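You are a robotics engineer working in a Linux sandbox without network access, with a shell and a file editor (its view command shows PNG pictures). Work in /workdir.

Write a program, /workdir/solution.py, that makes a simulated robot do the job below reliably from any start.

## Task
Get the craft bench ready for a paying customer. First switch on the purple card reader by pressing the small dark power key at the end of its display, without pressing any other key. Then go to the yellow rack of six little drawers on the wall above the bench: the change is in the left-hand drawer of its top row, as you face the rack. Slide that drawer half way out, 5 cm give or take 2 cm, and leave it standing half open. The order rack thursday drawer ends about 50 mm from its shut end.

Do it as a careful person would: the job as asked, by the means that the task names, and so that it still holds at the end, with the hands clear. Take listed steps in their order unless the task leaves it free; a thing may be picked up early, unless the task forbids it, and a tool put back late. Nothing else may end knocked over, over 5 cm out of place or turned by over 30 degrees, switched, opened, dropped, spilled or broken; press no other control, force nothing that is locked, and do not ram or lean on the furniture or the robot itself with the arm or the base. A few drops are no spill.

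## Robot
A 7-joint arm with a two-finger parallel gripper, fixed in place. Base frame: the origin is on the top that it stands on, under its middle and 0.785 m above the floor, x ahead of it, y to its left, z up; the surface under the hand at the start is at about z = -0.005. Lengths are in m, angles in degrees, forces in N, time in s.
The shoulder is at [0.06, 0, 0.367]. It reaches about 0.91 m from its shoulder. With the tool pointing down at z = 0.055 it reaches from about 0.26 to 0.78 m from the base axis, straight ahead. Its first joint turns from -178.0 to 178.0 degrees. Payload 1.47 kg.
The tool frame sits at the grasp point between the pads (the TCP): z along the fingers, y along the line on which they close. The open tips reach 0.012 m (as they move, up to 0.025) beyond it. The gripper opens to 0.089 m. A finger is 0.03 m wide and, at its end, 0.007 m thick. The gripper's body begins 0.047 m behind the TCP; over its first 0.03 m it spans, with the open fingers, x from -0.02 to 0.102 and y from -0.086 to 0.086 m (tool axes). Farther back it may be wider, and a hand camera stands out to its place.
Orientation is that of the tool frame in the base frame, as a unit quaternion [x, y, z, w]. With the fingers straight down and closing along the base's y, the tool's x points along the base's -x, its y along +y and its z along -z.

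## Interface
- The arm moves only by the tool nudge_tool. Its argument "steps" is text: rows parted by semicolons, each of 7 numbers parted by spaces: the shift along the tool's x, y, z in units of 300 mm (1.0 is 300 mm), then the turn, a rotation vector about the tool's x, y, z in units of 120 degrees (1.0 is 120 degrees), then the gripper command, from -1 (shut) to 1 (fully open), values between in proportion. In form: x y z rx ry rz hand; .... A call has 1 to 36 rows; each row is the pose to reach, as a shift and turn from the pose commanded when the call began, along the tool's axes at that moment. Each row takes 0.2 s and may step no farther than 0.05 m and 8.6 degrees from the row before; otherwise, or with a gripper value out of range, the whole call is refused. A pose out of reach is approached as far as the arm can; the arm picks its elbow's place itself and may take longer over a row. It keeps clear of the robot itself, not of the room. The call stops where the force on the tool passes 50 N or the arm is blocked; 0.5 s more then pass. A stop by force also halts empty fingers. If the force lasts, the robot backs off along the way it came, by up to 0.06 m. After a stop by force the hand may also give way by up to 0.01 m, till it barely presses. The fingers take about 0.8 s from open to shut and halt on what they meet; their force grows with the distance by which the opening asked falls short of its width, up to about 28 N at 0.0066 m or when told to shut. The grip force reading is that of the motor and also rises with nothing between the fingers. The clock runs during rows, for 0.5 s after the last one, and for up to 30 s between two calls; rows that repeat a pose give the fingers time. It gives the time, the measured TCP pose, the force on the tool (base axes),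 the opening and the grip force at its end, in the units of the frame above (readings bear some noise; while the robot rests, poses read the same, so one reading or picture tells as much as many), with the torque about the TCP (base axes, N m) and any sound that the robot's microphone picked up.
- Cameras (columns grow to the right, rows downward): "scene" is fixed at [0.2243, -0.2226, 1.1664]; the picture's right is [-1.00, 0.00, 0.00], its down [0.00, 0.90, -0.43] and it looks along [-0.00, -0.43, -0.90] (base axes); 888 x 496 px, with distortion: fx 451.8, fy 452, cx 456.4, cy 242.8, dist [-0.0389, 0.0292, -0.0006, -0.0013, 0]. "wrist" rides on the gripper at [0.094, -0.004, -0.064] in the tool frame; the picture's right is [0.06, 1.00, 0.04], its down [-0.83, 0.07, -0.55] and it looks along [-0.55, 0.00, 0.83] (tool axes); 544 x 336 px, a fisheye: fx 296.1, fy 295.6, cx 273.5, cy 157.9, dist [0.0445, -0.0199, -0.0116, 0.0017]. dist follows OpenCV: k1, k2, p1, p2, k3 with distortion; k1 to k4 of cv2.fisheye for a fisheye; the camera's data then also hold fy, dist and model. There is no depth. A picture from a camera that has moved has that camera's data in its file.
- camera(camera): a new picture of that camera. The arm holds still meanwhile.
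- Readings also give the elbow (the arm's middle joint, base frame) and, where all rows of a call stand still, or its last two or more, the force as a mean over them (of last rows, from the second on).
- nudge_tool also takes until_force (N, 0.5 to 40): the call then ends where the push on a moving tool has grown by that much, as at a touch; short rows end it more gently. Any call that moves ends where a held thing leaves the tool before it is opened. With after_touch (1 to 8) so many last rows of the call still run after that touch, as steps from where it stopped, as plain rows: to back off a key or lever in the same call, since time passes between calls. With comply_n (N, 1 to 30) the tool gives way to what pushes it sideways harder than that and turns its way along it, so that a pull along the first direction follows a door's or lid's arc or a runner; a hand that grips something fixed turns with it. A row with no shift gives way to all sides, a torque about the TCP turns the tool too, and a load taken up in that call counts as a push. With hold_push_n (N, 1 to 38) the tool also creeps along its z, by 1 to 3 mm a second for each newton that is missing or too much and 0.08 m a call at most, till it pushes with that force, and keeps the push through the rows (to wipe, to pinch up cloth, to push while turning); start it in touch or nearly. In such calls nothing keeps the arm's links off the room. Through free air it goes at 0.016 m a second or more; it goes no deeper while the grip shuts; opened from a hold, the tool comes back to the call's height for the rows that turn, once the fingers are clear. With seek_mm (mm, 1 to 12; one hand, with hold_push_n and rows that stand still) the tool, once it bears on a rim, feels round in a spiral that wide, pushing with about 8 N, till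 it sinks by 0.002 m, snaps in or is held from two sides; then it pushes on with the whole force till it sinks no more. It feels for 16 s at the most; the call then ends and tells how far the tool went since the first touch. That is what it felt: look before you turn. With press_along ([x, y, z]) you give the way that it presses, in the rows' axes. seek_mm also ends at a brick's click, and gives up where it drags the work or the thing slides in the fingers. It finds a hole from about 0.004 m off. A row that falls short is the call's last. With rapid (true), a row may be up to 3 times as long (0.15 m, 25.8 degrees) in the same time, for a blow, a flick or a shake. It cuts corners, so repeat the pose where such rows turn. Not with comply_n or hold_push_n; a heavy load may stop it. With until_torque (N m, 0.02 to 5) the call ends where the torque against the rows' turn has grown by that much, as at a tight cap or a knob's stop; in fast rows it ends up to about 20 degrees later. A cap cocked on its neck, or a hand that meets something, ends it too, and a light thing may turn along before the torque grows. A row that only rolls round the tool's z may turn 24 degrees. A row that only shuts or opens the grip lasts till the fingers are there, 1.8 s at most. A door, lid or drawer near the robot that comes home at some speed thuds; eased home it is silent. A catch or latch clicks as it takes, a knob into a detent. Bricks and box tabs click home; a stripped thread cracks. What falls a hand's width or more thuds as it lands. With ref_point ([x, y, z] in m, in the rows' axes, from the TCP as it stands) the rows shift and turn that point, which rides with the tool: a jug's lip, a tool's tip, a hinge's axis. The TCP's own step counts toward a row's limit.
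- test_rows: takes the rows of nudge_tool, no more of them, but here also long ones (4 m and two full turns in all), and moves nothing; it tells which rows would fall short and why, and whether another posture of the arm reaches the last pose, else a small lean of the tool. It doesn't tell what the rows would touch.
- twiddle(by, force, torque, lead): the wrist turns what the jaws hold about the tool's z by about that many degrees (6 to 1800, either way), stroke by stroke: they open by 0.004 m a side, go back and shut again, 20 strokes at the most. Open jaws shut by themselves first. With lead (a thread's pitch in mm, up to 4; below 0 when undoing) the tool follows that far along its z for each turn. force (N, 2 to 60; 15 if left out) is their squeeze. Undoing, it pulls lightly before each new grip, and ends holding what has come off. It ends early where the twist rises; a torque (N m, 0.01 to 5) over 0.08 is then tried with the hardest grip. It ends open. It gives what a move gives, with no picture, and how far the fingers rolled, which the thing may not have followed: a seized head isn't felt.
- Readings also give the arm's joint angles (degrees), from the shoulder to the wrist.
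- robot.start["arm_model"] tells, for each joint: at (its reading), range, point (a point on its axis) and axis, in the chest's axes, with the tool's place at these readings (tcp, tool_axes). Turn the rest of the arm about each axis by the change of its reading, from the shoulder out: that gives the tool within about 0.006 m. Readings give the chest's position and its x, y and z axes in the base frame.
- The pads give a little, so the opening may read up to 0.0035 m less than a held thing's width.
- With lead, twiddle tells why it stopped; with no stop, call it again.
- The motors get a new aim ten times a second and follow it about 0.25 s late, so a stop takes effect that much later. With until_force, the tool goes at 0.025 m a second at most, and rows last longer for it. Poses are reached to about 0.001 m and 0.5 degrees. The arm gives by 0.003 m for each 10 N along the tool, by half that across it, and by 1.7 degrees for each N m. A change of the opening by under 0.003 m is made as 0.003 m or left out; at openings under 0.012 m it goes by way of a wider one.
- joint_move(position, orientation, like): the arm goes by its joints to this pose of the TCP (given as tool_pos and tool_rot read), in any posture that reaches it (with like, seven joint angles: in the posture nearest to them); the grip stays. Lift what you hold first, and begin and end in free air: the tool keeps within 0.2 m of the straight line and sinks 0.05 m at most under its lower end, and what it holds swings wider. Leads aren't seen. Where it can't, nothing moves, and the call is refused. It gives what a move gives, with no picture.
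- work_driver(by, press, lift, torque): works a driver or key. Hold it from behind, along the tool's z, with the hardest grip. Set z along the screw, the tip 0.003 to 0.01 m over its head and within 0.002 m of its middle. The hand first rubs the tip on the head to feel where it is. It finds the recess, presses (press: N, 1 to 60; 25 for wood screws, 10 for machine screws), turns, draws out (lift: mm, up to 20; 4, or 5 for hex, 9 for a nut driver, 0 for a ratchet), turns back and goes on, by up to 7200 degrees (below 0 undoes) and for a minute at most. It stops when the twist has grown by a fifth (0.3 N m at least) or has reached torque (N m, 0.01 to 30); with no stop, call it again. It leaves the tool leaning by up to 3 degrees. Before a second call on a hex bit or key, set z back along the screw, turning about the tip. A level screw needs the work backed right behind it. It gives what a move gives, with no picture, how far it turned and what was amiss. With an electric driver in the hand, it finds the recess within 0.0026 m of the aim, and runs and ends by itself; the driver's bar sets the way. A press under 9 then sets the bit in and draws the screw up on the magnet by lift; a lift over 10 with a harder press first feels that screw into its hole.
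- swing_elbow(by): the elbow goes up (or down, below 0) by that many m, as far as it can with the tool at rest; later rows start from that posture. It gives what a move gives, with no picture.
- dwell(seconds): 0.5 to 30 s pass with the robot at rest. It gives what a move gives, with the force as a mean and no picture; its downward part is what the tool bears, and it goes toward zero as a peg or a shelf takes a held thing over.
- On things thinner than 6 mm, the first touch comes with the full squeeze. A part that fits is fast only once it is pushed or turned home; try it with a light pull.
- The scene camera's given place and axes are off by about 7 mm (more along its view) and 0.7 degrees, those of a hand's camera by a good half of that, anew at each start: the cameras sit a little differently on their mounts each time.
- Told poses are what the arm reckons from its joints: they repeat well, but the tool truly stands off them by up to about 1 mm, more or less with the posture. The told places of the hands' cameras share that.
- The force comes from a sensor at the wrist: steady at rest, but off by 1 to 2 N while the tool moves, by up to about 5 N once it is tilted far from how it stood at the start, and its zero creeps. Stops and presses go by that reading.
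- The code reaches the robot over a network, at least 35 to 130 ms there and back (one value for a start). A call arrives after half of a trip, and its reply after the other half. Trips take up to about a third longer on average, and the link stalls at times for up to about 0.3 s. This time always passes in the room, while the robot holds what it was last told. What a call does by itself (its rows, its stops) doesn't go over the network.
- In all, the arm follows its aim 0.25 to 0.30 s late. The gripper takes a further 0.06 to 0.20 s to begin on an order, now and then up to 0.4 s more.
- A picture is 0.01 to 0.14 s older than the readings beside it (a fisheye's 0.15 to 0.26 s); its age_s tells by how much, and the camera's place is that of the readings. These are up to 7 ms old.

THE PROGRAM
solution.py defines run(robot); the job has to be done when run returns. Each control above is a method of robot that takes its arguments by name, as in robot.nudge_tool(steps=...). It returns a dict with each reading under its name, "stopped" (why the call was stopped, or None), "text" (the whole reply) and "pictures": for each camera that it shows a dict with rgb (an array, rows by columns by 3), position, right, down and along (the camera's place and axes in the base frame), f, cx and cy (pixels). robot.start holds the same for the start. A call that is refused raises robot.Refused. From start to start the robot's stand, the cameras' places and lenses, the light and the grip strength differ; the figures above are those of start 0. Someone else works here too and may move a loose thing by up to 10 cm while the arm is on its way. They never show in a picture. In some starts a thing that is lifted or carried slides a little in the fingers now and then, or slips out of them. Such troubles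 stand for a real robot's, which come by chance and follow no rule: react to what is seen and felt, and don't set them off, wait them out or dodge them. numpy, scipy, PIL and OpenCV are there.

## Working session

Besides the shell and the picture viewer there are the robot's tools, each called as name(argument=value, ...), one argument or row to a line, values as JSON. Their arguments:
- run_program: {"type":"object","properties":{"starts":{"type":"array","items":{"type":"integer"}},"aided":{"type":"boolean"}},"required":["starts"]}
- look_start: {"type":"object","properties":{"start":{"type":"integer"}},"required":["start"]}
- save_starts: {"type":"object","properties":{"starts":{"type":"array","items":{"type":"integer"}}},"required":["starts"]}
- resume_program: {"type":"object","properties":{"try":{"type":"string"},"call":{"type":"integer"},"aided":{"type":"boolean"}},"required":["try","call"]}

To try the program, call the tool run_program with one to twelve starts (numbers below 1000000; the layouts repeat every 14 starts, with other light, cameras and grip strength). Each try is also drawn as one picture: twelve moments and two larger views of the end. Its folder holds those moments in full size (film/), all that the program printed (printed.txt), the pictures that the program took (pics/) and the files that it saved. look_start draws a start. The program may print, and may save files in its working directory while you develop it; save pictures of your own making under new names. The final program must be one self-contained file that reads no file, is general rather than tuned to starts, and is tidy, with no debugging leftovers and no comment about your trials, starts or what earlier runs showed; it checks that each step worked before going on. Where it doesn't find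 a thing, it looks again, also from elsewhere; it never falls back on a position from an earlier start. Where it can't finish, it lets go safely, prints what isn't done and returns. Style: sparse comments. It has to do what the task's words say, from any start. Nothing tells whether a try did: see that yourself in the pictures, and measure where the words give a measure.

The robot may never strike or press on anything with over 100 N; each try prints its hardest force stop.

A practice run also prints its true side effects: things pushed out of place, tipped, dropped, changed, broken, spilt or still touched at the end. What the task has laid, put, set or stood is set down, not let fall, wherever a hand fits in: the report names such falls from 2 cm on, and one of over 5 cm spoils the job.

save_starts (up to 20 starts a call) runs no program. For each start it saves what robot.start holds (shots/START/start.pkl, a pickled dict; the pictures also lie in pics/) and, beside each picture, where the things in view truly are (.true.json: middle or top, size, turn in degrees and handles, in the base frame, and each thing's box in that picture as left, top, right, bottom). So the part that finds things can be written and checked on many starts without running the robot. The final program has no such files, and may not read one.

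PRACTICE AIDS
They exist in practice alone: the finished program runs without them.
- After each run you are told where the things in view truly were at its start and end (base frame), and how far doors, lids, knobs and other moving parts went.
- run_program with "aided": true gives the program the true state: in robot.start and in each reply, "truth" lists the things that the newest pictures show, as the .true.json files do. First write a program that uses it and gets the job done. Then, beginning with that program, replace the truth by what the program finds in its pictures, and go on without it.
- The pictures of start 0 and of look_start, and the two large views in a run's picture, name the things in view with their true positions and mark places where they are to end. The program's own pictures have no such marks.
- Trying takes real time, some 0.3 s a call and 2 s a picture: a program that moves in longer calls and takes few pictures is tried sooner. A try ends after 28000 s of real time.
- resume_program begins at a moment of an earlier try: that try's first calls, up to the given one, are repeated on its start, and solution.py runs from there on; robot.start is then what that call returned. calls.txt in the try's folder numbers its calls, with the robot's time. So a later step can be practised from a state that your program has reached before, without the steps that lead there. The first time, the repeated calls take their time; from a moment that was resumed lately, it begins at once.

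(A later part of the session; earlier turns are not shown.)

View /workdir/w/sheet.png

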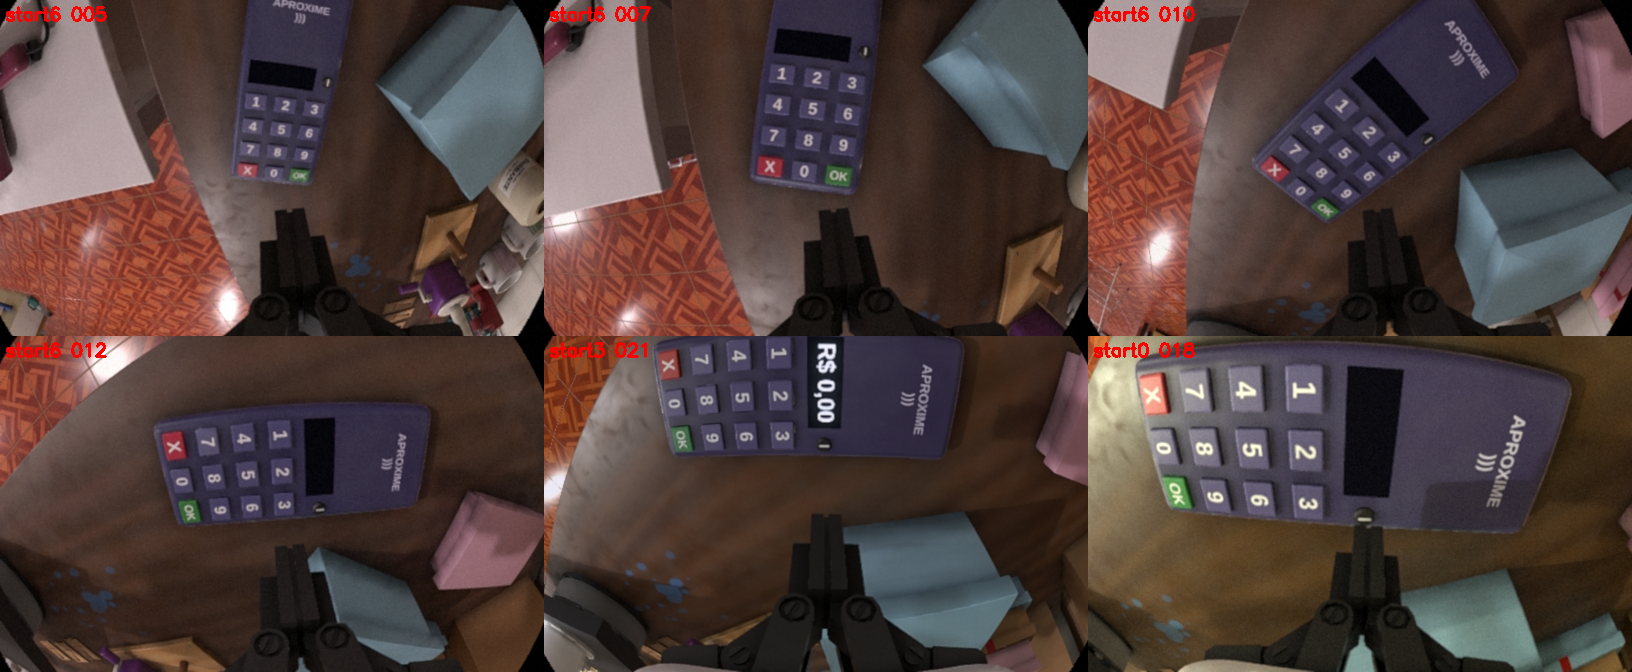

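```bash
cd /workdir && cat -n w/main.py
```

```text
     1	"""Switch on the card reader, then slide the yellow rack's top left drawer half way out."""
     2	
     3	from dataclasses import dataclass, replace
     4	from itertools import combinations
     5	
     6	import cv2
     7	import numpy as np
     8	from scipy.optimize import least_squares
     9	from scipy.spatial.transform import Rotation
    10	
    11	UP = np.array([0.0, 0.0, 1.0])
    12	ZERO = np.zeros(3)
    13	SHOULDER = np.array([0.06, 0.0, 0.367])
    14	BENCH_Z = -0.005
    15	TIP_REACH = 0.025
    16	GIVE_PER_NEWTON = 0.0003
    17	FULL_OPENING = 0.089
    18	HALF_OUT = 0.05
    19	
    20	# Nominal designs in metres, rightward and upward from the middle of each thing's face.
    21	READER_SIZE = (0.096, 0.216)
    22	READER_HEIGHT = 0.025
    23	KEYPAD = [(0.03 * col, -0.017 - 0.027 * row) for row in range(4) for col in (-1, 0, 1)]
    24	POWER_KEY = (0.0383, 0.0128)
    25	KEYS = np.array(KEYPAD + [POWER_KEY])
    26	DISPLAY, DISPLAY_SIZE = (-0.0075, 0.013), (0.065, 0.023)
    27	
    28	RACK_SIZE = (0.312, 0.136)
    29	LABELS = np.array([(0.1 * col, 0.031 * row) for row in (1, -1) for col in (-1, 0, 1)])
    30	TAB_DROP, TAB_WIDTH = 0.022, 0.033
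    31	
    32	
    33	class Failed(Exception):
    34	    """A step could not be done."""
    35	
    36	
    37	# ---------------------------------------------------------------- geometry
    38	
    39	def unit(vector):
    40	    return np.asarray(vector, float) / np.linalg.norm(vector)
    41	
    42	
    43	def heading(degrees):
    44	    return np.array([np.cos(np.radians(degrees)), np.sin(np.radians(degrees)), 0.0])
    45	
    46	
    47	def bearing(vector):
    48	    return np.degrees(np.arctan2(vector[1], vector[0]))
    49	
    50	
    51	def tool_axes(towards, raised=0.0):
    52	    """Fingers down with the camera on the side `towards`, then raised that way (degrees)."""
    53	    cos, sin = np.cos(np.radians(raised)), np.sin(np.radians(raised))
    54	    x, z = cos * heading(towards) + sin * UP, sin * heading(towards) - cos * UP
    55	    return np.column_stack([x, np.cross(z, x), z])
    56	
    57	
    58	def grid(size, res):
    59	    """Rightward and upward offsets of the cells of a centred patch."""
    60	    cols, rows = (int(round(side / res)) for side in size)
    61	    return np.meshgrid((np.arange(cols) - (cols - 1) / 2) * res,
    62	                       ((rows - 1) / 2 - np.arange(rows)) * res)
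    63	
    64	
    65	@dataclass
    66	class Face:
    67	    """A flat face in the base frame; scale is its size over the nominal one."""
    68	    middle: np.ndarray
    69	    right: np.ndarray
    70	    up: np.ndarray
    71	    scale: float = 1.0
    72	
    73	    @property
    74	    def normal(self):
    75	        return np.cross(self.right, self.up)
    76	
    77	    def at(self, u, v):
    78	        offset = np.multiply.outer(u, self.right) + np.multiply.outer(v, self.up)
    79	        return self.middle + self.scale * offset
    80	
    81	
    82	class View:
    83	    """A picture with its camera model; mount corrects the told pose, in the camera's axes."""
    84	
    85	    def __init__(self, picture, mount=np.zeros(6)):
    86	        self.rgb = np.asarray(picture["rgb"], np.float32)
    87	        self.blurred = {0.0: self.rgb}
    88	        self.focal = np.array([picture["f"], picture.get("fy", picture["f"])])
    89	        self.centre = np.array([picture["cx"], picture["cy"]])
    90	        self.fisheye = picture.get("model") == "fisheye"
    91	        self.dist = np.asarray(picture.get("dist", np.zeros(5)), float)
    92	        self.told_place = np.asarray(picture["position"], float)
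    93	        axes = np.column_stack([picture[name] for name in ("right", "down", "along")])
    94	        self.told_axes = Rotation.from_matrix(axes).as_matrix()
    95	        self.remount(mount)
    96	
    97	    def remount(self, mount):
    98	        self.place = self.told_place + self.told_axes @ mount[:3]
    99	        self.axes = self.told_axes @ Rotation.from_rotvec(mount[3:]).as_matrix()
   100	
   101	    def project(self, points):
   102	        x, y, z = np.moveaxis((points - self.place) @ self.axes, -1, 0)
   103	        ahead = z > 0.35 * np.hypot(x, y)
   104	        z = np.where(ahead, z, np.inf)
   105	        x, y = x / z, y / z
   106	        r2 = x * x + y * y
   107	        if self.fisheye:
   108	            r = np.sqrt(r2) + 1e-12
   109	            gain = np.arctan(r) / r * np.polyval([*self.dist[3::-1], 1.0], np.arctan(r) ** 2)
   110	            u, v = x * gain, y * gain
   111	        else:
   112	            k1, k2, p1, p2, k3 = self.dist
   113	            gain = np.polyval([k3, k2, k1, 1.0], r2)
   114	            u = x * gain + 2 * p1 * x * y + p2 * (r2 + 2 * x * x)
   115	            v = y * gain + 2 * p2 * x * y + p1 * (r2 + 2 * y * y)
   116	        return np.where(ahead[..., None], np.stack([u, v], -1) * self.focal + self.centre, -1e4)
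   117	
   118	    def shows(self, points):
   119	        pixels = self.project(points)
   120	        return bool(np.all((pixels >= 0) & (pixels <= np.array(self.rgb.shape[1::-1]) - 1)))
   121	
   122	    def rectify(self, face, size, res):
   123	        """The patch round the face's middle, as it would look head on."""
   124	        footprint = res * self.focal[0] / np.linalg.norm(face.middle - self.place)
   125	        sigma = np.floor(0.7 * footprint) / 2
   126	        if sigma not in self.blurred:
   127	            self.blurred[sigma] = cv2.GaussianBlur(self.rgb, (0, 0), sigma)
   128	        pixels = self.project(face.at(*grid(size, res))).astype(np.float32)
   129	        return cv2.remap(self.blurred[sigma], pixels, None, cv2.INTER_LINEAR,
   130	                         borderMode=cv2.BORDER_REPLICATE)
   131	
   132	
   133	# ---------------------------------------------------------------- seeing
   134	
   135	def tones(rgb):
   136	    """Log brightness and two log colour ratios: exposure and colour cast only add to them."""
   137	    r, g, b = cv2.split(np.log(cv2.GaussianBlur(rgb, (0, 0), 0.7) + 15))
   138	    return cv2.merge([(r + g + b) / 3 - 4.5, r - g, b - (r + g) / 2])
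   139	
   140	
   141	def lines_and_yellow(rgb):
   142	    """Level dark lines, as lettering looks from afar, and yellowness."""
   143	    bright, _, blue = cv2.split(tones(rgb))
   144	    lines = cv2.morphologyEx(bright, cv2.MORPH_BLACKHAT, np.ones((7, 1)))
   145	    yellow = np.clip(-2.5 * blue - 1, 0, 1)
   146	    return cv2.merge([np.minimum(lines, 0.35) * (1 - yellow), 0.2 * yellow])
   147	
   148	
   149	class Sketch:
   150	    """A rough drawing of a face, from (middle, size, colour) boxes, to match with pictures."""
   151	
   152	    def __init__(self, size, ground, boxes, features, res=0.004):
   153	        u, v = grid(size, res / 4)
   154	        image = np.full((*u.shape, 3), ground, np.float32)
   155	        for middle, (width, height), colour in boxes:
   156	            image[(abs(u - middle[0]) < width / 2) & (abs(v - middle[1]) < height / 2)] = colour
   157	        image = cv2.resize(image, None, fx=0.25, fy=0.25, interpolation=cv2.INTER_AREA)
   158	        self.size, self.res, self.features = np.array(size), res, features
   159	        self.pattern = features(image)
   160	
   161	    def slide(self, view, face, reach):
   162	        """Likeness and face where the sketch fits best within reach in the face's plane."""
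   163	        cells = np.ceil(np.broadcast_to(reach, 2) / self.res)
   164	        patch = self.features(view.rectify(face, self.size + 2 * cells * self.res, self.res))
   165	        patch[::2, :, 0] += 0.08  # keeps featureless areas from scoring by chance
   166	        scores = cv2.matchTemplate(patch, self.pattern, cv2.TM_CCOEFF_NORMED)
   167	        _, likeness, _, (col, row) = cv2.minMaxLoc(scores)
   168	        middle = face.at((col - cells[0]) * self.res, (cells[1] - row) * self.res)
   169	        return likeness, replace(face, middle=middle)
   170	
   171	    def best(self, view, faces, reach):
   172	        return max((self.slide(view, face, reach) for face in faces), key=lambda hit: hit[0])
   173	
   174	
   175	def sketch_reader(lit):
   176	    caps = [(80, 72, 110)] * 9 + [(165, 35, 35), (80, 72, 110), (45, 115, 55)]
   177	    boxes = [(key, (0.021, 0.016), colour) for key, colour in zip(KEYPAD, caps)]
   178	    boxes += [(key, (0.005, 0.009), (160, 160, 165)) for key in KEYPAD]
   179	    boxes += [(DISPLAY, DISPLAY_SIZE, (10, 8, 14)), (POWER_KEY, (0.01, 0.01), (45, 45, 45)),
   180	              ((0.0, 0.083), (0.053, 0.007), (115, 110, 130))]
   181	    if lit:
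   182	        boxes.append((DISPLAY, (0.055, 0.013), (150, 160, 170)))
   183	    return Sketch(READER_SIZE, (58, 50, 80), boxes, tones)
   184	
   185	
   186	def sketch_rack():
   187	    yellow = (165, 135, 25)
   188	    boxes = [(label, (0.07, 0.015), (165, 163, 150)) for label in LABELS]
   189	    boxes += [(label, (0.052, 0.009), (100, 100, 92)) for label in LABELS]
   190	    boxes += [((side * 0.152, 0.0), (0.004, 0.136), yellow) for side in (-1, 1)]
   191	    boxes.append(((0.0, 0.062), (0.308, 0.014), yellow))
   192	    return Sketch(RACK_SIZE, (150, 155, 152), boxes, lines_and_yellow)
   193	
   194	
   195	READER_SKETCHES = [sketch_reader(False), sketch_reader(True)]
   196	RACK_SKETCH = sketch_rack()
   197	
   198	
   199	def lying(middle, yaw, scale=1.0):
   200	    return Face(middle, heading(yaw), heading(yaw + 90), scale)
   201	
   202	
   203	def upright(middle, yaw, scale=1.0):
   204	    return Face(middle, heading(yaw), UP, scale)
   205	
   206	
   207	def find_reader(view, near, reach):
   208	    """The reader's top, within reach of a point at about its height, or None."""
   209	    hits = []
   210	    for sketch in READER_SKETCHES:
   211	        _, face = sketch.best(view, [lying(near, yaw) for yaw in range(0, 360, 8)], reach)
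   212	        finer = [lying(face.middle, bearing(face.right) + turn, scale)
   213	                 for turn in range(-6, 7, 2) for scale in np.arange(0.85, 1.16, 0.03)]
   214	        hits.append(sketch.best(view, finer, 0.016))
   215	    likeness, face = max(hits, key=lambda hit: hit[0])
   216	    return face if likeness > 0.6 and view.shows(face.middle) else None
   217	
   218	
   219	def match_rack(view, face):
   220	    """Likeness and face of the rack's front, near a guess of unsure distance and yaw."""
   221	    guesses = [upright(view.place + (face.middle - view.place) * gain,
   222	                       bearing(face.right) + turn, face.scale)
   223	               for turn in range(-8, 9, 2) for gain in np.arange(0.84, 1.19, 0.02)]
   224	    return RACK_SKETCH.best(view, guesses, 0.04)
   225	
   226	
   227	def find_rack(view):
   228	    """The rack's front, anywhere in a picture that looks about level, or None."""
   229	    along = view.axes[:, 2]
   230	    hits = []
   231	    for distance in np.geomspace(0.28, 0.9, 20):
   232	        guesses = [upright(view.place + distance * along, bearing(along) - 90 + turn)
   233	                   for turn in range(-50, 51, 10)]
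   234	        hits.append(RACK_SKETCH.best(view, guesses, distance * np.array([0.7, 0.55])))
   235	    hits.sort(key=lambda hit: -hit[0])
   236	    likeness, face = max((match_rack(view, face) for _, face in hits[:3]), key=lambda hit: hit[0])
   237	    return face if likeness > 0.5 and has_yellow_top(view, face) else None
   238	
   239	
   240	def has_yellow_top(view, rack):
   241	    front = np.median(view.rectify(rack, (0.28, 0.1), 0.004), axis=(0, 1))
   242	    edge = view.rectify(replace(rack, middle=rack.at(0.0, 0.062)), (0.2, 0.004), 0.002)
   243	    r, g, b = np.median(edge, axis=(0, 1)) / (front + 1)
   244	    return b < 0.65 * g and 0.5 * r < g < 1.25 * r
   245	
   246	
   247	def midspan(places, weights):
   248	    """Half way between the two ends of a profile, strays left out."""
   249	    shares = (np.cumsum(weights) - weights / 2) / weights.sum()
   250	    return np.interp([0.04, 0.96], shares, places).mean()
   251	
   252	
   253	def spot(view, face, strokes, size, window, least):
   254	    """Where on the face's plane a printed mark near its middle appears; NaN if there's none."""
   255	    u, v = grid(size, 0.0005)
   256	    ink = strokes(view.rectify(face, size, 0.0005))
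   257	    density = cv2.blur(ink, tuple(int(side / 0.0008) | 1 for side in window),
   258	                       borderType=cv2.BORDER_CONSTANT)
   259	    peak = np.unravel_index(np.argmax(density), density.shape)
   260	    if density[peak] < least:
   261	        return np.full(3, np.nan)
   262	    a, b = u[peak], v[peak]
   263	    for _ in range(4):
   264	        inside = ink * ((abs(u - a) < window[0] / 2) & (abs(v - b) < window[1] / 2))
   265	        weight = np.clip(inside / (inside.max() + 1e-9) - 0.22, 1e-9, 0.3)
   266	        a, b = midspan(u[0], weight.sum(axis=0)), midspan(v[:, 0], weight.sum(axis=1))
   267	    ends = face.at(a + np.array([-0.5, 0.5]) * window[0], b + np.array([-0.5, 0.5]) * window[1])
   268	    return face.at(a, b) if view.shows(ends) else np.full(3, np.nan)
   269	
   270	
   271	def light_strokes(patch):
   272	    return cv2.morphologyEx(np.log(patch.min(axis=2) + 40), cv2.MORPH_TOPHAT, np.ones((13, 13)))
   273	
   274	
   275	def dark_strokes(patch):
   276	    return cv2.morphologyEx(np.log(patch.max(axis=2) + 40), cv2.MORPH_BLACKHAT, np.ones((1, 15)))
   277	
   278	
   279	def spot_keys(view, reader):
   280	    return np.array([spot(view, replace(reader, middle=key), light_strokes,
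   281	                          (0.019, 0.017), (0.014, 0.013), 0.03) for key in reader.at(*KEYS.T)])
   282	
   283	
   284	def agreement(views, face):
   285	    """How alike the views show the lettering of a label, supposing it lies on this face."""
   286	    inks = [cv2.GaussianBlur(dark_strokes(view.rectify(face, (0.064, 0.018), 0.0005)), (0, 0), 1.2)
   287	            for view in views]
   288	    inks = [(ink - ink.mean(axis=1, keepdims=True)).ravel() for ink in inks]
   289	    inks = [ink / (np.linalg.norm(ink) + 0.3) for ink in inks]
   290	    return np.mean([a @ b for a, b in combinations(inks, 2)])
   291	
   292	
   293	def place_label(views, rack, label, farthest):
   294	    """The middle of a drawer's lettering, up to so far before the rack; NaN if unsure."""
   295	    def sharpest(point, outs):
   296	        faces = [replace(rack, middle=point + out * rack.normal) for out in outs]
   297	        return max(faces, key=lambda face: agreement(views, face))
   298	
   299	    face = sharpest(rack.at(*label), np.arange(-0.04, farthest, 0.002))
   300	    nearest = min(views, key=lambda view: np.linalg.norm(view.place - face.middle))
   301	    middle = spot(nearest, face, dark_strokes, (0.084, 0.034), (0.07, 0.015), 0.03)
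   302	    if np.isnan(middle[0]):
   303	        return middle
   304	    face = sharpest(middle, np.arange(-0.003, 0.0031, 0.0003))
< truncated lines 306-339 >
...  338	
   339	def triangulate(views, spots):
   340	    """Marks in space from their spots in each view (NaN if unsure), and the camera's mount."""
   341	    spots = np.array(spots)
   342	    seen = np.isfinite(spots[..., 0])
   343	    pixels = [view.project(np.nan_to_num(row)) for view, row in zip(views, spots)]
   344	    guess = np.nansum(spots, axis=0) / np.maximum(seen.sum(axis=0), 1)[:, None]
   345	    spread = np.r_[[0.008] * 3, [0.012] * 3, np.full(guess.size, 0.2)]
   346	
   347	    def unpack(x):
   348	        return (x * spread)[:6], guess + (x * spread)[6:].reshape(-1, 3)
   349	
   350	    def misses(x):
   351	        mount, marks = unpack(x)
   352	        for view in views:
   353	            view.remount(mount)
   354	        return (np.array([view.project(marks) for view in views]) - pixels) * seen[..., None]
   355	
   356	    x = least_squares(lambda x: np.r_[misses(x).ravel(), x], np.zeros(len(spread)),
   357	                      loss="soft_l1", f_scale=0.7, x_scale="jac", max_nfev=60).x
   358	    mount, marks = unpack(x)
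   359	    agreeing = np.sum(seen & (np.linalg.norm(misses(x), axis=2) < 2.5), axis=0)
   360	    marks[agreeing < max(2, len(views) - 1)] = np.nan
   361	    return marks, mount
   362	
   363	
   364	def is_lit(view, reader):
   365	    display = view.rectify(replace(reader, middle=reader.at(*DISPLAY)), (0.056, 0.016), 0.001)
   366	    dark, bright = np.percentile(display.mean(axis=2), [15, 88])
   367	    return bright - dark > 45
   368	
   369	
   370	# ---------------------------------------------------------------- moving
   371	
   372	class Arm:
   373	    def __init__(self, robot):
   374	        self.robot = robot
   375	        self.opening = FULL_OPENING
   376	        self.mount = np.zeros(6)
   377	        self.at_work = False
   378	        self.note(robot.start)
   379	
   380	    def note(self, reply):
   381	        self.place = np.array(reply["tool_pos"], float)
   382	        self.axes = Rotation.from_quat(reply["tool_rot"]).as_matrix()
   383	        self.force = np.array(reply["ft_force"], float)
   384	        self.width = reply["width"]
   385	        return reply
   386	
   387	    def look(self, camera="wrist"):
   388	        picture = self.robot.camera(camera=camera)["pictures"][camera]
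   389	        return View(picture, self.mount) if camera == "wrist" else View(picture)
   390	
   391	    def run_rows(self, poses, **options):
   392	        """Go through poses: shifts in base axes, with turns in degrees about the tool's axes."""
   393	        hand = 2 * self.opening / FULL_OPENING - 1
   394	        rows = [np.r_[self.axes.T @ shift / 0.3, turn / 120, hand] for shift, turn in poses]
   395	        steps = "; ".join(" ".join(f"{value:.5f}" for value in row) for row in rows)
   396	        return self.note(self.robot.nudge_tool(steps=steps, **options))
   397	
   398	    def nudge(self, shift=ZERO, turn=ZERO, step=0.035, rest=0, **options):
   399	        count = int(np.ceil(max(np.linalg.norm(shift) / step, np.linalg.norm(turn) / 7.5, 1)))
   400	        shares = np.r_[np.linspace(0, 1, min(count, 36 - rest) + 1)[1:], np.ones(rest)]
   401	        return self.run_rows([(share * shift, share * turn) for share in shares], **options)
   402	
   403	    def turn_to(self, axes):
   404	        return Rotation.from_matrix(self.axes.T @ axes).as_rotvec(degrees=True)
   405	
   406	    def is_at(self, place, axes, within):
   407	        return (np.linalg.norm(place - self.place) < within
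   408	                and np.linalg.norm(self.turn_to(axes)) < 1 + 200 * within)
   409	
   410	    def move(self, place, axes, within=0.02, step=0.035):
   411	        """Go to a pose through free air; tells whether it was reached."""
   412	        for _ in range(3):
   413	            before = self.force
   414	            reply = self.nudge(place - self.place, self.turn_to(axes), step, rest=2)
   415	            if self.is_at(place, axes, within):
   416	                return True
   417	            if "force" in str(reply["stopped"]) or np.linalg.norm(self.force - before) > 12:
   418	                raise Failed("something is in the arm's way")
   419	        return False
   420	
   421	    def reach(self, place, axes, within=0.02, step=0.035):
   422	        if not self.move(place, axes, within, step):
   423	            raise Failed("the arm can't get to where it has to")
   424	
   425	    def stand_off(self, towards, radius, height, raised):
   426	        """Go to a pose near the robot, above what stands on the bench, facing outward."""
   427	        place = SHOULDER * [1, 1, 0] + radius * heading(towards) + height * UP
   428	        axes = tool_axes(towards, raised)
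   429	        if not self.move(place, axes):
   430	            self.note(self.robot.joint_move(
   431	                position=place.tolist(), orientation=Rotation.from_matrix(axes).as_quat().tolist()))
   432	
   433	    def grip(self, opening, **options):
   434	        self.opening = opening
   435	        self.nudge(rest=4, **options)
   436	
   437	    def back_off(self, by):
   438	        self.nudge(-by * self.axes[:, 2], step=0.015, rest=1)
   439	        self.at_work = False
   440	
   441	    def let_go(self):
   442	        if self.opening == 0 and self.width > 0.003:
   443	            self.grip(min(self.width + 0.022, FULL_OPENING))
   444	        self.back_off(0.06)
   445	
   446	
   447	# ---------------------------------------------------------------- the card reader
   448	
   449	def search_reader(arm):
   450	    """Look for the reader all over the bench, from more places if need be."""
   451	    start = bearing(arm.place - SHOULDER)
   452	    for turn in (None, 0, 35, 70, 20, -30):
   453	        if turn is not None:
   454	            arm.stand_off(start + turn, 0.4, 0.5, 40)
   455	        for camera in ("scene", "wrist"):
   456	            view = arm.look(camera)
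   457	            along = view.axes[:, 2]
   458	            drop = view.place[2] - BENCH_Z - READER_HEIGHT
   459	            reader = find_reader(view, view.place - along * drop / along[2], min(0.6, 1.2 * drop))
   460	            if reader is not None:
   461	                return reader
   462	    raise Failed("the card reader was not found")
   463	
   464	
   465	def sight_reader(arm, reader):
   466	    """A new wrist picture and the reader as it lies in it, or None for the reader."""
   467	    view = arm.look()
   468	    reader = find_reader(view, reader.middle, 0.13)
   469	    for _ in range(2):
   470	        if reader is not None:
   471	            reader = fit_reader(spot_keys(view, reader))
   472	    return view, reader
   473	
   474	
   475	def pressing_side(reader):
   476	    """Where the camera goes so that the fingers' broad side lies along the display."""
   477	    outward = bearing(reader.middle - SHOULDER)
   478	    turn = (bearing(-reader.right) - outward + 180) % 360 - 180
   479	    return outward, turn if abs(turn) < 150 else turn - np.sign(turn) * 180
   480	
   481	
   482	def survey_reader(arm, reader):
   483	    """Measure the reader, and the wrist camera's mount, from several sides."""
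   484	    outward, turn = pressing_side(reader)
   485	    swing = np.copysign(max(abs(turn), 70), turn)
   486	    views, spots = [], []
   487	    for share, raised, height in ((0, 0, 0.2), (0, 22, 0.14), (0.5, 0, 0.13), (1, 0, 0.13)):
   488	        towards = outward + share * swing
   489	        aim = reader.at(0.0, -0.02) - 0.25 * np.sin(np.radians(raised)) * heading(towards)
   490	        arm.move(aim + height * UP, tool_axes(towards, raised))
   491	        view, reader = sight_reader(arm, reader)
   492	        if reader is None:
   493	            return None
   494	        views.append(view)
   495	        spots.append(spot_keys(view, reader))
   496	    keys, mount = triangulate(views, spots)
   497	    reader = fit_reader(keys)
   498	    if reader is None or np.linalg.norm(mount[:3]) > 0.02 or np.linalg.norm(mount[3:]) > 0.04:
   499	        return None
   500	    arm.mount = mount
   501	    return reader
   502	
   503	
   504	def locate_reader(arm):
   505	    for _ in range(4):
   506	        if arm.place[2] < 0.3:
   507	            arm.stand_off(bearing(arm.place - SHOULDER), 0.38, 0.33, 0)
   508	        reader = search_reader(arm)
   509	        arm.stand_off(bearing(reader.middle - SHOULDER), 0.42, 0.33, 0)
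   510	        reader = survey_reader(arm, reader)
   511	        if reader is not None:
   512	            return reader
   513	    raise Failed("the card reader could not be measured")
   514	
   515	
   516	def press(arm, key, force):
   517	    """One push with the shut fingertips and straight off again, as every push toggles."""
   518	    gap = arm.place[2] - TIP_REACH - key[2]
   519	    deepest = gap + 0.008 + GIVE_PER_NEWTON * force
   520	    depths = np.r_[np.linspace(0, gap - 0.005, 8)[1:-1], np.linspace(gap - 0.005, deepest, 28),
   521	                   deepest - 0.015, deepest - 0.04]
   522	    arm.at_work = True
   523	    arm.run_rows([(-depth * UP, ZERO) for depth in depths], until_force=force, after_touch=2)
   524	    arm.at_work = False
   525	
   526	
   527	def switch_on(arm):
   528	    arm.opening = 0.0
   529	    forces = [7, 12, 22, 36]
   530	    reader = None
   531	    for _ in range(9):
   532	        if reader is None:
   533	            reader = locate_reader(arm)
   534	        arm.reach(reader.at(*POWER_KEY) + 0.12 * UP, tool_axes(sum(pressing_side(reader))))
   535	        expected = reader.at(*POWER_KEY)
   536	        view, reader = sight_reader(arm, reader)
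   537	        if reader is None or np.linalg.norm(reader.at(*POWER_KEY) - expected) > 0.01:
   538	            continue
   539	        if is_lit(view, reader):
   540	            return reader
   541	        if not forces:
   542	            break
   543	
   544	        key = reader.at(*POWER_KEY)
   545	        aim = key + 0.001 * reader.up - 0.002 * reader.right
   546	        axes = tool_axes(sum(pressing_side(reader)))
   547	        arm.reach(aim + (TIP_REACH + 0.025) * UP, axes, within=0.0015, step=0.02)
   548	        _, reader = sight_reader(arm, reader)
   549	        if reader is None or np.linalg.norm(reader.at(*POWER_KEY) - key) > 0.003:
   550	            arm.back_off(0.08)
   551	        else:
   552	            press(arm, key, forces.pop(0))
   553	    raise Failed("the card reader's display did not light up")
   554	
   555	
   556	# ---------------------------------------------------------------- the drawer
   557	
   558	def view_front(arm, rack, lift):
   559	    """Three pictures side by side, the last from straight before the left-hand drawers."""
   560	    axes = tool_axes(bearing(-rack.normal), 90)
   561	    front = rack.at(*LABELS[0]) + 0.2 * rack.normal + lift * UP
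   562	    views = []
   563	    for side in (0.15, 0.075, 0.0):
   564	        arm.move(front + side * rack.right, axes)
   565	        views.append(arm.look())
   566	    return views
   567	
   568	
   569	def survey_rack(views, rack):
   570	    likeness, rack = match_rack(views[1], rack)
   571	    if likeness < 0.4:
   572	        return None
   573	    for _ in range(2):
   574	        if rack is not None:
   575	            rack = fit_rack(np.array([place_label(views, rack, label, 0.05) for label in LABELS]))
   576	    return rack
   577	
   578	
   579	def locate_rack(arm, towards):
   580	    """The rack's front, looked for from more places if need be, and pictures of it."""
   581	    for turn, height in ((0, 0.55), (-25, 0.62), (-55, 0.55), (-10, 0.48), (30, 0.55), (65, 0.55)):
   582	        arm.stand_off(towards + turn, 0.5, height, 90)
   583	        rough = find_rack(arm.look())
   584	        if rough is None:
   585	            continue
   586	        for lift in (0.0, 0.03):
   587	            views = view_front(arm, rough, lift)
   588	            rack = survey_rack(views, rough)
   589	            if rack is not None:
   590	                return rack, views
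   591	    raise Failed("the yellow rack was not found")
   592	
   593	
   594	def locate_drawer(arm, rack, views=None):
   595	    """The middle of the top left drawer's label."""
   596	    for lift in (0.0, 0.025, -0.02):
   597	        label = place_label(views or view_front(arm, rack, lift), rack, LABELS[0], 0.11)
   598	        if np.linalg.norm(np.cross(label - rack.at(*LABELS[0]), rack.normal)) < 0.008:
   599	            return label
   600	        views = None
   601	    raise Failed("the top left drawer could not be made out")
   602	
   603	
   604	def slide_drawer(arm, rack, label, by):
   605	    """Take the tab by its sides, slide the drawer outward by that much and let go."""
   606	    axes = tool_axes(bearing(-rack.normal), 90)
   607	    hold = label - TAB_DROP * rack.scale * UP + (TIP_REACH + 0.003) * rack.normal
   608	    arm.opening = TAB_WIDTH * rack.scale + 0.022
   609	    arm.reach(hold + 0.035 * rack.normal, axes, within=0.002, step=0.025)
   610	
   611	    arm.at_work = True
   612	    free = arm.force
   613	    for _ in range(3):
   614	        reply = arm.nudge(hold - arm.place, step=0.002, until_force=4)
   615	        if (arm.force - free) @ rack.normal > 2.5:
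   616	            arm.nudge(0.006 * rack.normal)
   617	            break
   618	        if not reply["stopped"]:
   619	            break
   620	    if (arm.place - hold) @ rack.normal < 0.011:
   621	        arm.grip(0.0, comply_n=3)
   622	        if abs(arm.width - TAB_WIDTH * rack.scale) < 0.01:
   623	            arm.nudge(by * rack.normal, step=0.003, rest=1, comply_n=8)
   624	    arm.let_go()
   625	
   626	
   627	def open_drawer(arm, towards):
   628	    arm.stand_off(towards, 0.45, 0.3, 0)
   629	    rack, views = locate_rack(arm, towards)
   630	    label = locate_drawer(arm, rack, views)
   631	    out = (label - rack.middle) @ rack.normal
   632	    for _ in range(5):
   633	        if abs(HALF_OUT - out) < 0.008:
   634	            break
   635	        slide_drawer(arm, rack, label, HALF_OUT - out)
   636	        label = locate_drawer(arm, rack)
   637	        out = (label - rack.middle) @ rack.normal
   638	    if abs(HALF_OUT - out) > 0.018:
   639	        raise Failed(f"the drawer stays {1000 * out:.0f} mm out")
   640	    return out
   641	
   642	
   643	def run(robot):
   644	    arm = Arm(robot)
   645	    to_do = ["switching on the card reader", "opening the drawer half way"]
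   646	    try:
   647	        reader = switch_on(arm)
   648	        to_do.pop(0)
   649	        out = open_drawer(arm, bearing(reader.middle - SHOULDER))
   650	        print(f"Done: the card reader is on and the drawer stands {1000 * out:.0f} mm out.")
   651	    except (Failed, robot.Refused) as trouble:
   652	        print(f"Not done: {' and '.join(to_do)} ({trouble}).")
   653	        if arm.at_work:
   654	            arm.let_go()
```

```bash
cd /workdir && cat w/dbg.py && cat runs/008_start6/printed.txt | cut -c1-260 && ls runs
```

```text
# ---- temporary logging
import time as _t
np.set_printoptions(precision=4, suppress=True, linewidth=200)
def _f(f):
    return None if f is None else f"mid {f.middle} yaw {bearing(f.right):.2f} s {f.scale:.3f}"
def _wrap(name, fmt):
    fn = globals()[name]
    def w(*a, **k):
        t0 = _t.process_time(); r = fn(*a, **k)
        print(name, fmt(r, *a), f"[{_t.process_time()-t0:.1f}s]")
        return r
    globals()[name] = w
_sc = []
_ob = Sketch.best
def _best(self, *a):
    r = _ob(self, *a); _sc.append(round(r[0], 2)); return r
Sketch.best = _best
_wrap('find_reader', lambda r, *a: f"{_f(r)} {_sc[-4:]}")
_wrap('find_rack', lambda r, *a: f"{_f(r)} {_sc[-3:]}")
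_wrap('sight_reader', lambda r, *a: f"{_f(r[1])} key {r[1] and r[1].at(*POWER_KEY)}")
_wrap('survey_reader', lambda r, arm, *a: f"{_f(r)} key {r and r.at(*POWER_KEY)} mount {arm.mount}")
_wrap('triangulate', lambda r, v, s, *a: f"ok {np.isfinite(r[0][:,0]).sum()} seen {np.isfinite(np.array(s)[...,0]).sum(1)}")
_wrap('is_lit', lambda r, *a: r)
_wrap('survey_rack', lambda r, *a: f"{_f(r)} {_sc[-1:]}")
_wrap('locate_drawer', lambda r, arm, rack, *a: f"label {r} out {(r-rack.middle)@rack.normal:.4f}")
_on = Arm.note
def _note(self, r):
    print('   t', r['t'], r['tool_pos'], 'F', r['ft_force'], 'w', r['width'], 'q', [round(x) for x in r['joint angles']], str(r['stopped'])[:70], r.get('heard'), [l for l in r['text'].split('\n') if 'reach' in l])
    return _on(self, r)
Arm.note = _note
   t 0.0 [0.1016, -0.3786, 0.5877] F [0.0, 0.0, 0.0] w 0.0888 q [-86, -11, 2, 85, 0, 106, 96] None None []
find_reader mid [ 0.3575 -0.4657  0.02  ] yaw -160.00 s 1.000 [0.93, 0.93, 0.34, 0.36] [5.0s]
   t 9.6 [0.2863, -0.3535, 0.3302] F [0.1, 0.0, -0.3] w 0.0 q [-60, -9, 2, 126, 0, 63, 0] None None []
   t 11.6 [0.351, -0.4471, 0.2196] F [0.0, 0.0, 0.0] w 0.0 q [-62, 19, 5, 111, -2, 50, 2] None None []
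find_reader mid [ 0.3462 -0.4698  0.02  ] yaw -160.00 s 1.000 [0.88, 0.88, 0.34, 0.36] [0.8s]
sight_reader mid [ 0.3461 -0.4691  0.02  ] yaw -160.78 s 0.999 key [ 0.3142 -0.4938  0.02  ] [0.8s]
   t 14.4 [0.2889, -0.3713, 0.1602] F [0.4, -0.2, -0.6] w 0.0 q [-65, 6, 6, 154, 2, -2, -3] None None []
find_reader mid [ 0.3461 -0.4691  0.02  ] yaw -160.00 s 1.000 [0.91, 0.92, 0.34, 0.38] [0.7s]
sight_reader mid [ 0.3461 -0.4692  0.02  ] yaw -160.78 s 1.000 key [ 0.3142 -0.4939  0.02  ] [0.7s]
   t 17.4 [0.3395, -0.4508, 0.1504] F [-0.1, 0.1, -0.3] w 0.0 q [-69, 26, 12, 114, -8, 41, -35] None None []
find_reader mid [ 0.3461 -0.4692  0.02  ] yaw -160.00 s 1.000 [0.9, 0.9, 0.33, 0.34] [0.6s]
sight_reader mid [ 0.3455 -0.4688  0.02  ] yaw -160.91 s 0.999 key [ 0.3135 -0.4934  0.02  ] [0.6s]
   t 20.4 [0.3394, -0.449, 0.1499] F [0.1, 0.2, -0.2] w 0.0 q [-77, 27, 19, 114, -13, 41, -69] None None []
find_reader mid [ 0.3455 -0.4688  0.02  ] yaw -160.00 s 0.970 [0.91, 0.92, 0.34, 0.36] [0.6s]
sight_reader mid [ 0.3445 -0.4693  0.02  ] yaw -160.78 s 0.995 key [ 0.3127 -0.4939  0.02  ] [0.6s]
triangulate ok 13 seen [13 13 13 13] [0.1s]
survey_reader mid [ 0.346  -0.4704  0.0198] yaw -160.36 s 0.999 key [ 0.3143 -0.4953  0.0198] mount [ 0.0016 -0.0015 -0.0001 -0.0023 -0.0006 -0.0095] [3.0s]
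   t 22.7 [0.3141, -0.4959, 0.1394] F [0.2, 0.1, 0.0] w 0.0 q [-78, 32, 17, 107, -14, 43, -73] None None []
find_reader mid [ 0.346  -0.4704  0.0198] yaw -160.00 s 0.970 [0.89, 0.9, 0.35, 0.35] [0.7s]
sight_reader mid [ 0.3454 -0.4699  0.0198] yaw -160.42 s 0.998 key [ 0.3137 -0.4947  0.0198] [0.7s]
is_lit False [0.0s]
   t 25.3 [0.3157, -0.4947, 0.0706] F [0.2, 0.1, 0.0] w 0.0 q [-76, 41, 14, 107, -16, 35, -72] None None []
find_reader mid [ 0.3492 -0.4685  0.0198] yaw -160.00 s 0.970 [0.84, 0.86, 0.31, 0.32] [0.5s]
sight_reader mid [ 0.3461 -0.4704  0.0198] yaw -160.33 s 1.002 key [ 0.3143 -0.4954  0.0198] [0.5s]
   t 33.5 [0.3156, -0.4952, 0.0804] F [0.1, 0.0, -0.1] w 0.0 q [-76, 39, 14, 107, -16, 36, -72] None click []
   t 34.9 [0.3146, -0.4952, 0.1399] F [0.0, -0.1, -0.4] w 0.0 q [-78, 32, 16, 108, -13, 42, -74] None None []
find_reader mid [ 0.3461 -0.4704  0.0198] yaw -160.00 s 0.970 [0.89, 0.9, 0.35, 0.35] [0.7s]
sight_reader mid [ 0.3459 -0.4703  0.0198] yaw -160.39 s 0.998 key [ 0.3142 -0.4952  0.0198] [0.7s]
is_lit False [0.0s]
   t 37.7 [0.3165, -0.4956, 0.0702] F [0.2, -0.1, -0.1] w 0.0 q [-76, 41, 14, 106, -15, 35, -72] None None []
find_reader mid [ 0.3459 -0.4703  0.0198] yaw -160.00 s 0.970 [0.84, 0.86, 0.31, 0.32] [0.8s]
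sight_reader mid [ 0.3458 -0.4709  0.0198] yaw -160.38 s 0.999 key [ 0.314  -0.4958  0.0198] [0.8s]
   t 46.9 [0.3161, -0.4958, 0.0803] F [-0.1, 0.0, -0.2] w 0.0 q [-75, 40, 14, 106, -15, 36, -72] None click []
   t 48.3 [0.3142, -0.496, 0.1402] F [0.0, 0.0, -0.1] w 0.0 q [-77, 32, 15, 107, -12, 42, -74] None None []
find_reader mid [ 0.3458 -0.4709  0.0198] yaw -160.00 s 0.970 [0.36, 0.46, 0.76, 0.77] [0.5s]
sight_reader mid [ 0.3464 -0.4718  0.0198] yaw -160.29 s 0.998 key [ 0.3147 -0.4968  0.0198] [0.5s]
is_lit True [0.0s]
   t 52.2 [0.2927, -0.3842, 0.2997] F [0.2, 0.0, -0.1] w 0.0 q [-68, -2, 9, 124, 1, 58, -1] None None []
   t 55.6 [0.3207, -0.4269, 0.5502] F [2.7, -0.4, -2.4] w 0.0 q [-47, -19, -8, 154, 6, -45, -7] None None []
find_rack mid [ 0.3557 -0.8211  0.4316] yaw -140.96 s 1.000 [0.73, 0.7, 0.7] [4.4s]
   t 62.9 [0.1927, -0.6986, 0.4618] F [2.7, -0.2, -2.6] w 0.0 q [-76, 44, -31, 86, -50, -68, 54] None None []
   t 64.6 [0.2484, -0.6497, 0.463] F [2.6, -0.5, -2.6] w 0.0 q [-66, 34, -31, 105, -44, -66, 43] None None []
   t 66.3 [0.3086, -0.603, 0.4624] F [2.4, -0.2, -2.7] w 0.0 q [-55, 26, -30, 117, -35, -64, 33] None None []
survey_rack mid [ 0.3559 -0.8196  0.4282] yaw -140.69 s 1.000 [0.64] [2.7s]
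locate_drawer label [ 0.4339 -0.7558  0.4604] out -0.0000 [0.3s]
   t 71.7 [0.3929, -0.7075, 0.4384] F [2.5, -0.2, -2.5] w 0.0557 q [-59, 49, -25, 82, -31, -51, 41] None None []
   t 75.9 [0.4165, -0.7342, 0.4392] F [2.5, -0.4, -2.6] w 0.0552 q [-62, 55, -22, 69, -33, -45, 44] None None []
   t 78.2 [0.415, -0.7351, 0.4386] F [-0.4, -1.4, -2.6] w 0.0319 q [-62, 55, -22, 69, -32, -45, 44] None None []
   t 82.4 [0.3843, -0.6965, 0.4386] F [2.9, -4.0, -2.2] w 0.0319 q [-58, 46, -25, 87, -30, -53, 39] None None []
   t 84.4 [0.3843, -0.6954, 0.4383] F [2.5, -0.3, -2.8] w 0.054 q [-58, 46, -25, 87, -30, -53, 39] None None []
   t 86.0 [0.3462, -0.6487, 0.4392] F [2.4, -0.4, -2.7] w 0.054 q [-56, 38, -28, 104, -30, -61, 35] None None []
   t 88.1 [0.1908, -0.6978, 0.4584] F [2.6, -0.4, -2.7] w 0.054 q [-77, 44, -30, 86, -50, -68, 53] None None []
   t 89.8 [0.249, -0.6489, 0.4598] F [2.5, -0.4, -2.8] w 0.054 q [-67, 34, -30, 105, -44, -66, 42] None None []
   t 91.5 [0.3059, -0.601, 0.4587] F [2.4, -0.4, -2.8] w 0.054 q [-57, 26, -29, 118, -36, -64, 32] None None []
locate_drawer label [ 0.4035 -0.7179  0.4608] out 0.0486 [0.4s]
Done: the card reader is on and the drawer stands 49 mm out.
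002_start4
003_start4
006_start13
006_start4
007_start4
008_start0
008_start1
008_start2
008_start3
008_start5
008_start6
```

```bash
cd /workdir && sed -n 304,340p w/main.py; ls runs/008_start6 runs/008_start6/pics runs/008_start6/film; cut -c1-200 runs/008_start6/calls.txt | head -40; for s in 0 1 2 3 5; do grep -B1 -A0 click runs/008_start$s/printed.txt | cut -c1-200; done
```

```text
    face = sharpest(middle, np.arange(-0.003, 0.0031, 0.0003))
    return face.middle if agreement(views, face) > 0.45 else np.full(3, np.nan)


def fit_reader(keys):
    """The reader's top from where its keys are, or None if too few agree with the layout."""
    design, seen = KEYS @ [1, 1j], keys[:, :2] @ [1, 1j]
    good = np.isfinite(seen)
    while good.sum() >= 8:
        gain, shift = np.polyfit(design[good], seen[good], 1)
        misses = np.where(good, abs(gain * design + shift - seen), 0)
        if misses.max() < 0.002:
            middle = np.array([shift.real, shift.imag, np.median(keys[good, 2])])
            return lying(middle, np.degrees(np.angle(gain)), abs(gain))
        good[np.argmax(misses)] = False
    return None


def fit_rack(labels):
    """The plane of the shut drawers' fronts, from the rearmost labels that line up, or None."""
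    seen = np.isfinite(labels[:, 0])
    design, labels = LABELS[seen], labels[seen]
    shut = np.zeros(len(labels), bool)
    for left, right in np.argwhere(design[:, None, 0] < design[None, :, 0]):
        out = (labels - labels[left]) @ unit(np.cross(labels[right] - labels[left], UP))
        if out.min() > -0.004 and np.sum(out < 0.004) > shut.sum():
            shut = out < 0.004
    if len(labels) < 4 or shut.sum() < 2:
        return None
    across = np.polyfit(design[shut, 0], labels[shut, :2], 1)[0]
    rack = upright(np.zeros(3), bearing(across), np.linalg.norm(across))
    rack.middle = np.mean((labels - rack.at(*design.T))[shut], axis=0)
    return rack if 0.8 < rack.scale < 1.25 else None


def triangulate(views, spots):
    """Marks in space from their spots in each view (NaN if unsure), and the camera's mount."""
runs/008_start6:
calls.txt
film
film.png
pics
printed.txt
solution.py

runs/008_start6/film:
00_0s.png
01_0s.png
02_10s.png
03_23s.png
04_33s.png
05_47s.png
06_52s.png
07_63s.png
08_72s.png
09_84s.png
10_90s.png
11_92s.png

runs/008_start6/pics:
000_scene.json
000_scene.png
000_wrist.json
000_wrist.png
001_scene.json
001_scene.png
005_wrist.json
005_wrist.png
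007_wrist.json
007_wrist.png
010_wrist.json
010_wrist.png
012_wrist.json
012_wrist.png
015_wrist.json
015_wrist.png
017_wrist.json
017_wrist.png
021_wrist.json
021_wrist.png
023_wrist.json
023_wrist.png
027_wrist.json
027_wrist.png
031_wrist.json
031_wrist.png
034_wrist.json
034_wrist.png
036_wrist.json
036_wrist.png
038_wrist.json
038_wrist.png
049_wrist.json
049_wrist.png
052_wrist.json
052_wrist.png
054_wrist.json
054_wrist.png
1 0.1 s camera
2 9.6 s nudge_tool
3 11.6 s nudge_tool
4 11.7 s camera
5 14.4 s nudge_tool
6 14.5 s camera
7 17.4 s nudge_tool
8 17.5 s camera
9 20.4 s nudge_tool
10 20.5 s camera
11 22.7 s nudge_tool
12 22.8 s camera
13 25.3 s nudge_tool
14 25.4 s camera
15 33.5 s nudge_tool
16 34.9 s nudge_tool
17 35.2 s camera
18 37.7 s nudge_tool
19 37.8 s camera
20 46.9 s nudge_tool
21 48.3 s nudge_tool
22 48.4 s camera
23 52.2 s nudge_tool
24 55.6 s nudge_tool
25 55.7 s camera
26 62.9 s nudge_tool
27 63.0 s camera
28 64.6 s nudge_tool
29 64.7 s camera
30 66.3 s nudge_tool
31 66.4 s camera
32 71.7 s nudge_tool
33 75.9 s nudge_tool
34 78.2 s nudge_tool
35 82.4 s nudge_tool
36 84.4 s nudge_tool
37 86.0 s nudge_tool
38 88.1 s nudge_tool
39 88.2 s camera
40 89.8 s nudge_tool
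sight_reader mid [ 0.3898 -0.4698  0.0186] yaw -177.31 s 0.982 key [ 0.3528 -0.4842  0.0186] [0.6s]
   t 33.5 [0.3555, -0.4853, 0.082] F [-0.3, -0.3, 0.0] w 0.0 q [-80, 42, 23, 104, -25, 39, -45] None click []
sight_reader mid [ 0.3844 -0.4246  0.0206] yaw -112.36 s 0.988 key [ 0.3817 -0.4644  0.0206] [0.5s]
   t 33.1 [0.3836, -0.463, 0.0852] F [-0.2, 0.4, -0.1] w 0.0 q [-85, 45, 33, 103, -35, 42, -101] None click []
sight_reader mid [ 0.3832 -0.4557  0.0225] yaw -142.68 s 0.979 key [ 0.3609 -0.4883  0.0225] [0.7s]
   t 33.9 [0.3617, -0.4898, 0.0834] F [-0.3, 0.0, 0.3] w 0.0 q [-56, 41, -3, 102, 3, 38, -97] None click []
sight_reader mid [ 0.4199 -0.4036  0.0158] yaw -176.21 s 1.006 key [ 0.3823 -0.419   0.0158] [0.7s]
   t 33.8 [0.385, -0.4194, 0.0771] F [0.3, 0.0, 0.3] w 0.0 q [-44, 35, -8, 114, 9, 32, -62] None click []
sight_reader mid [ 0.4291 -0.4022  0.017 ] yaw -175.09 s 1.007 key [ 0.3917 -0.4183  0.017 ] [0.5s]
   t 32.4 [0.3933, -0.4184, 0.0791] F [0.3, -0.3, -0.7] w 0.0 q [-56, 35, 5, 113, -5, 32, -52] None click []
```

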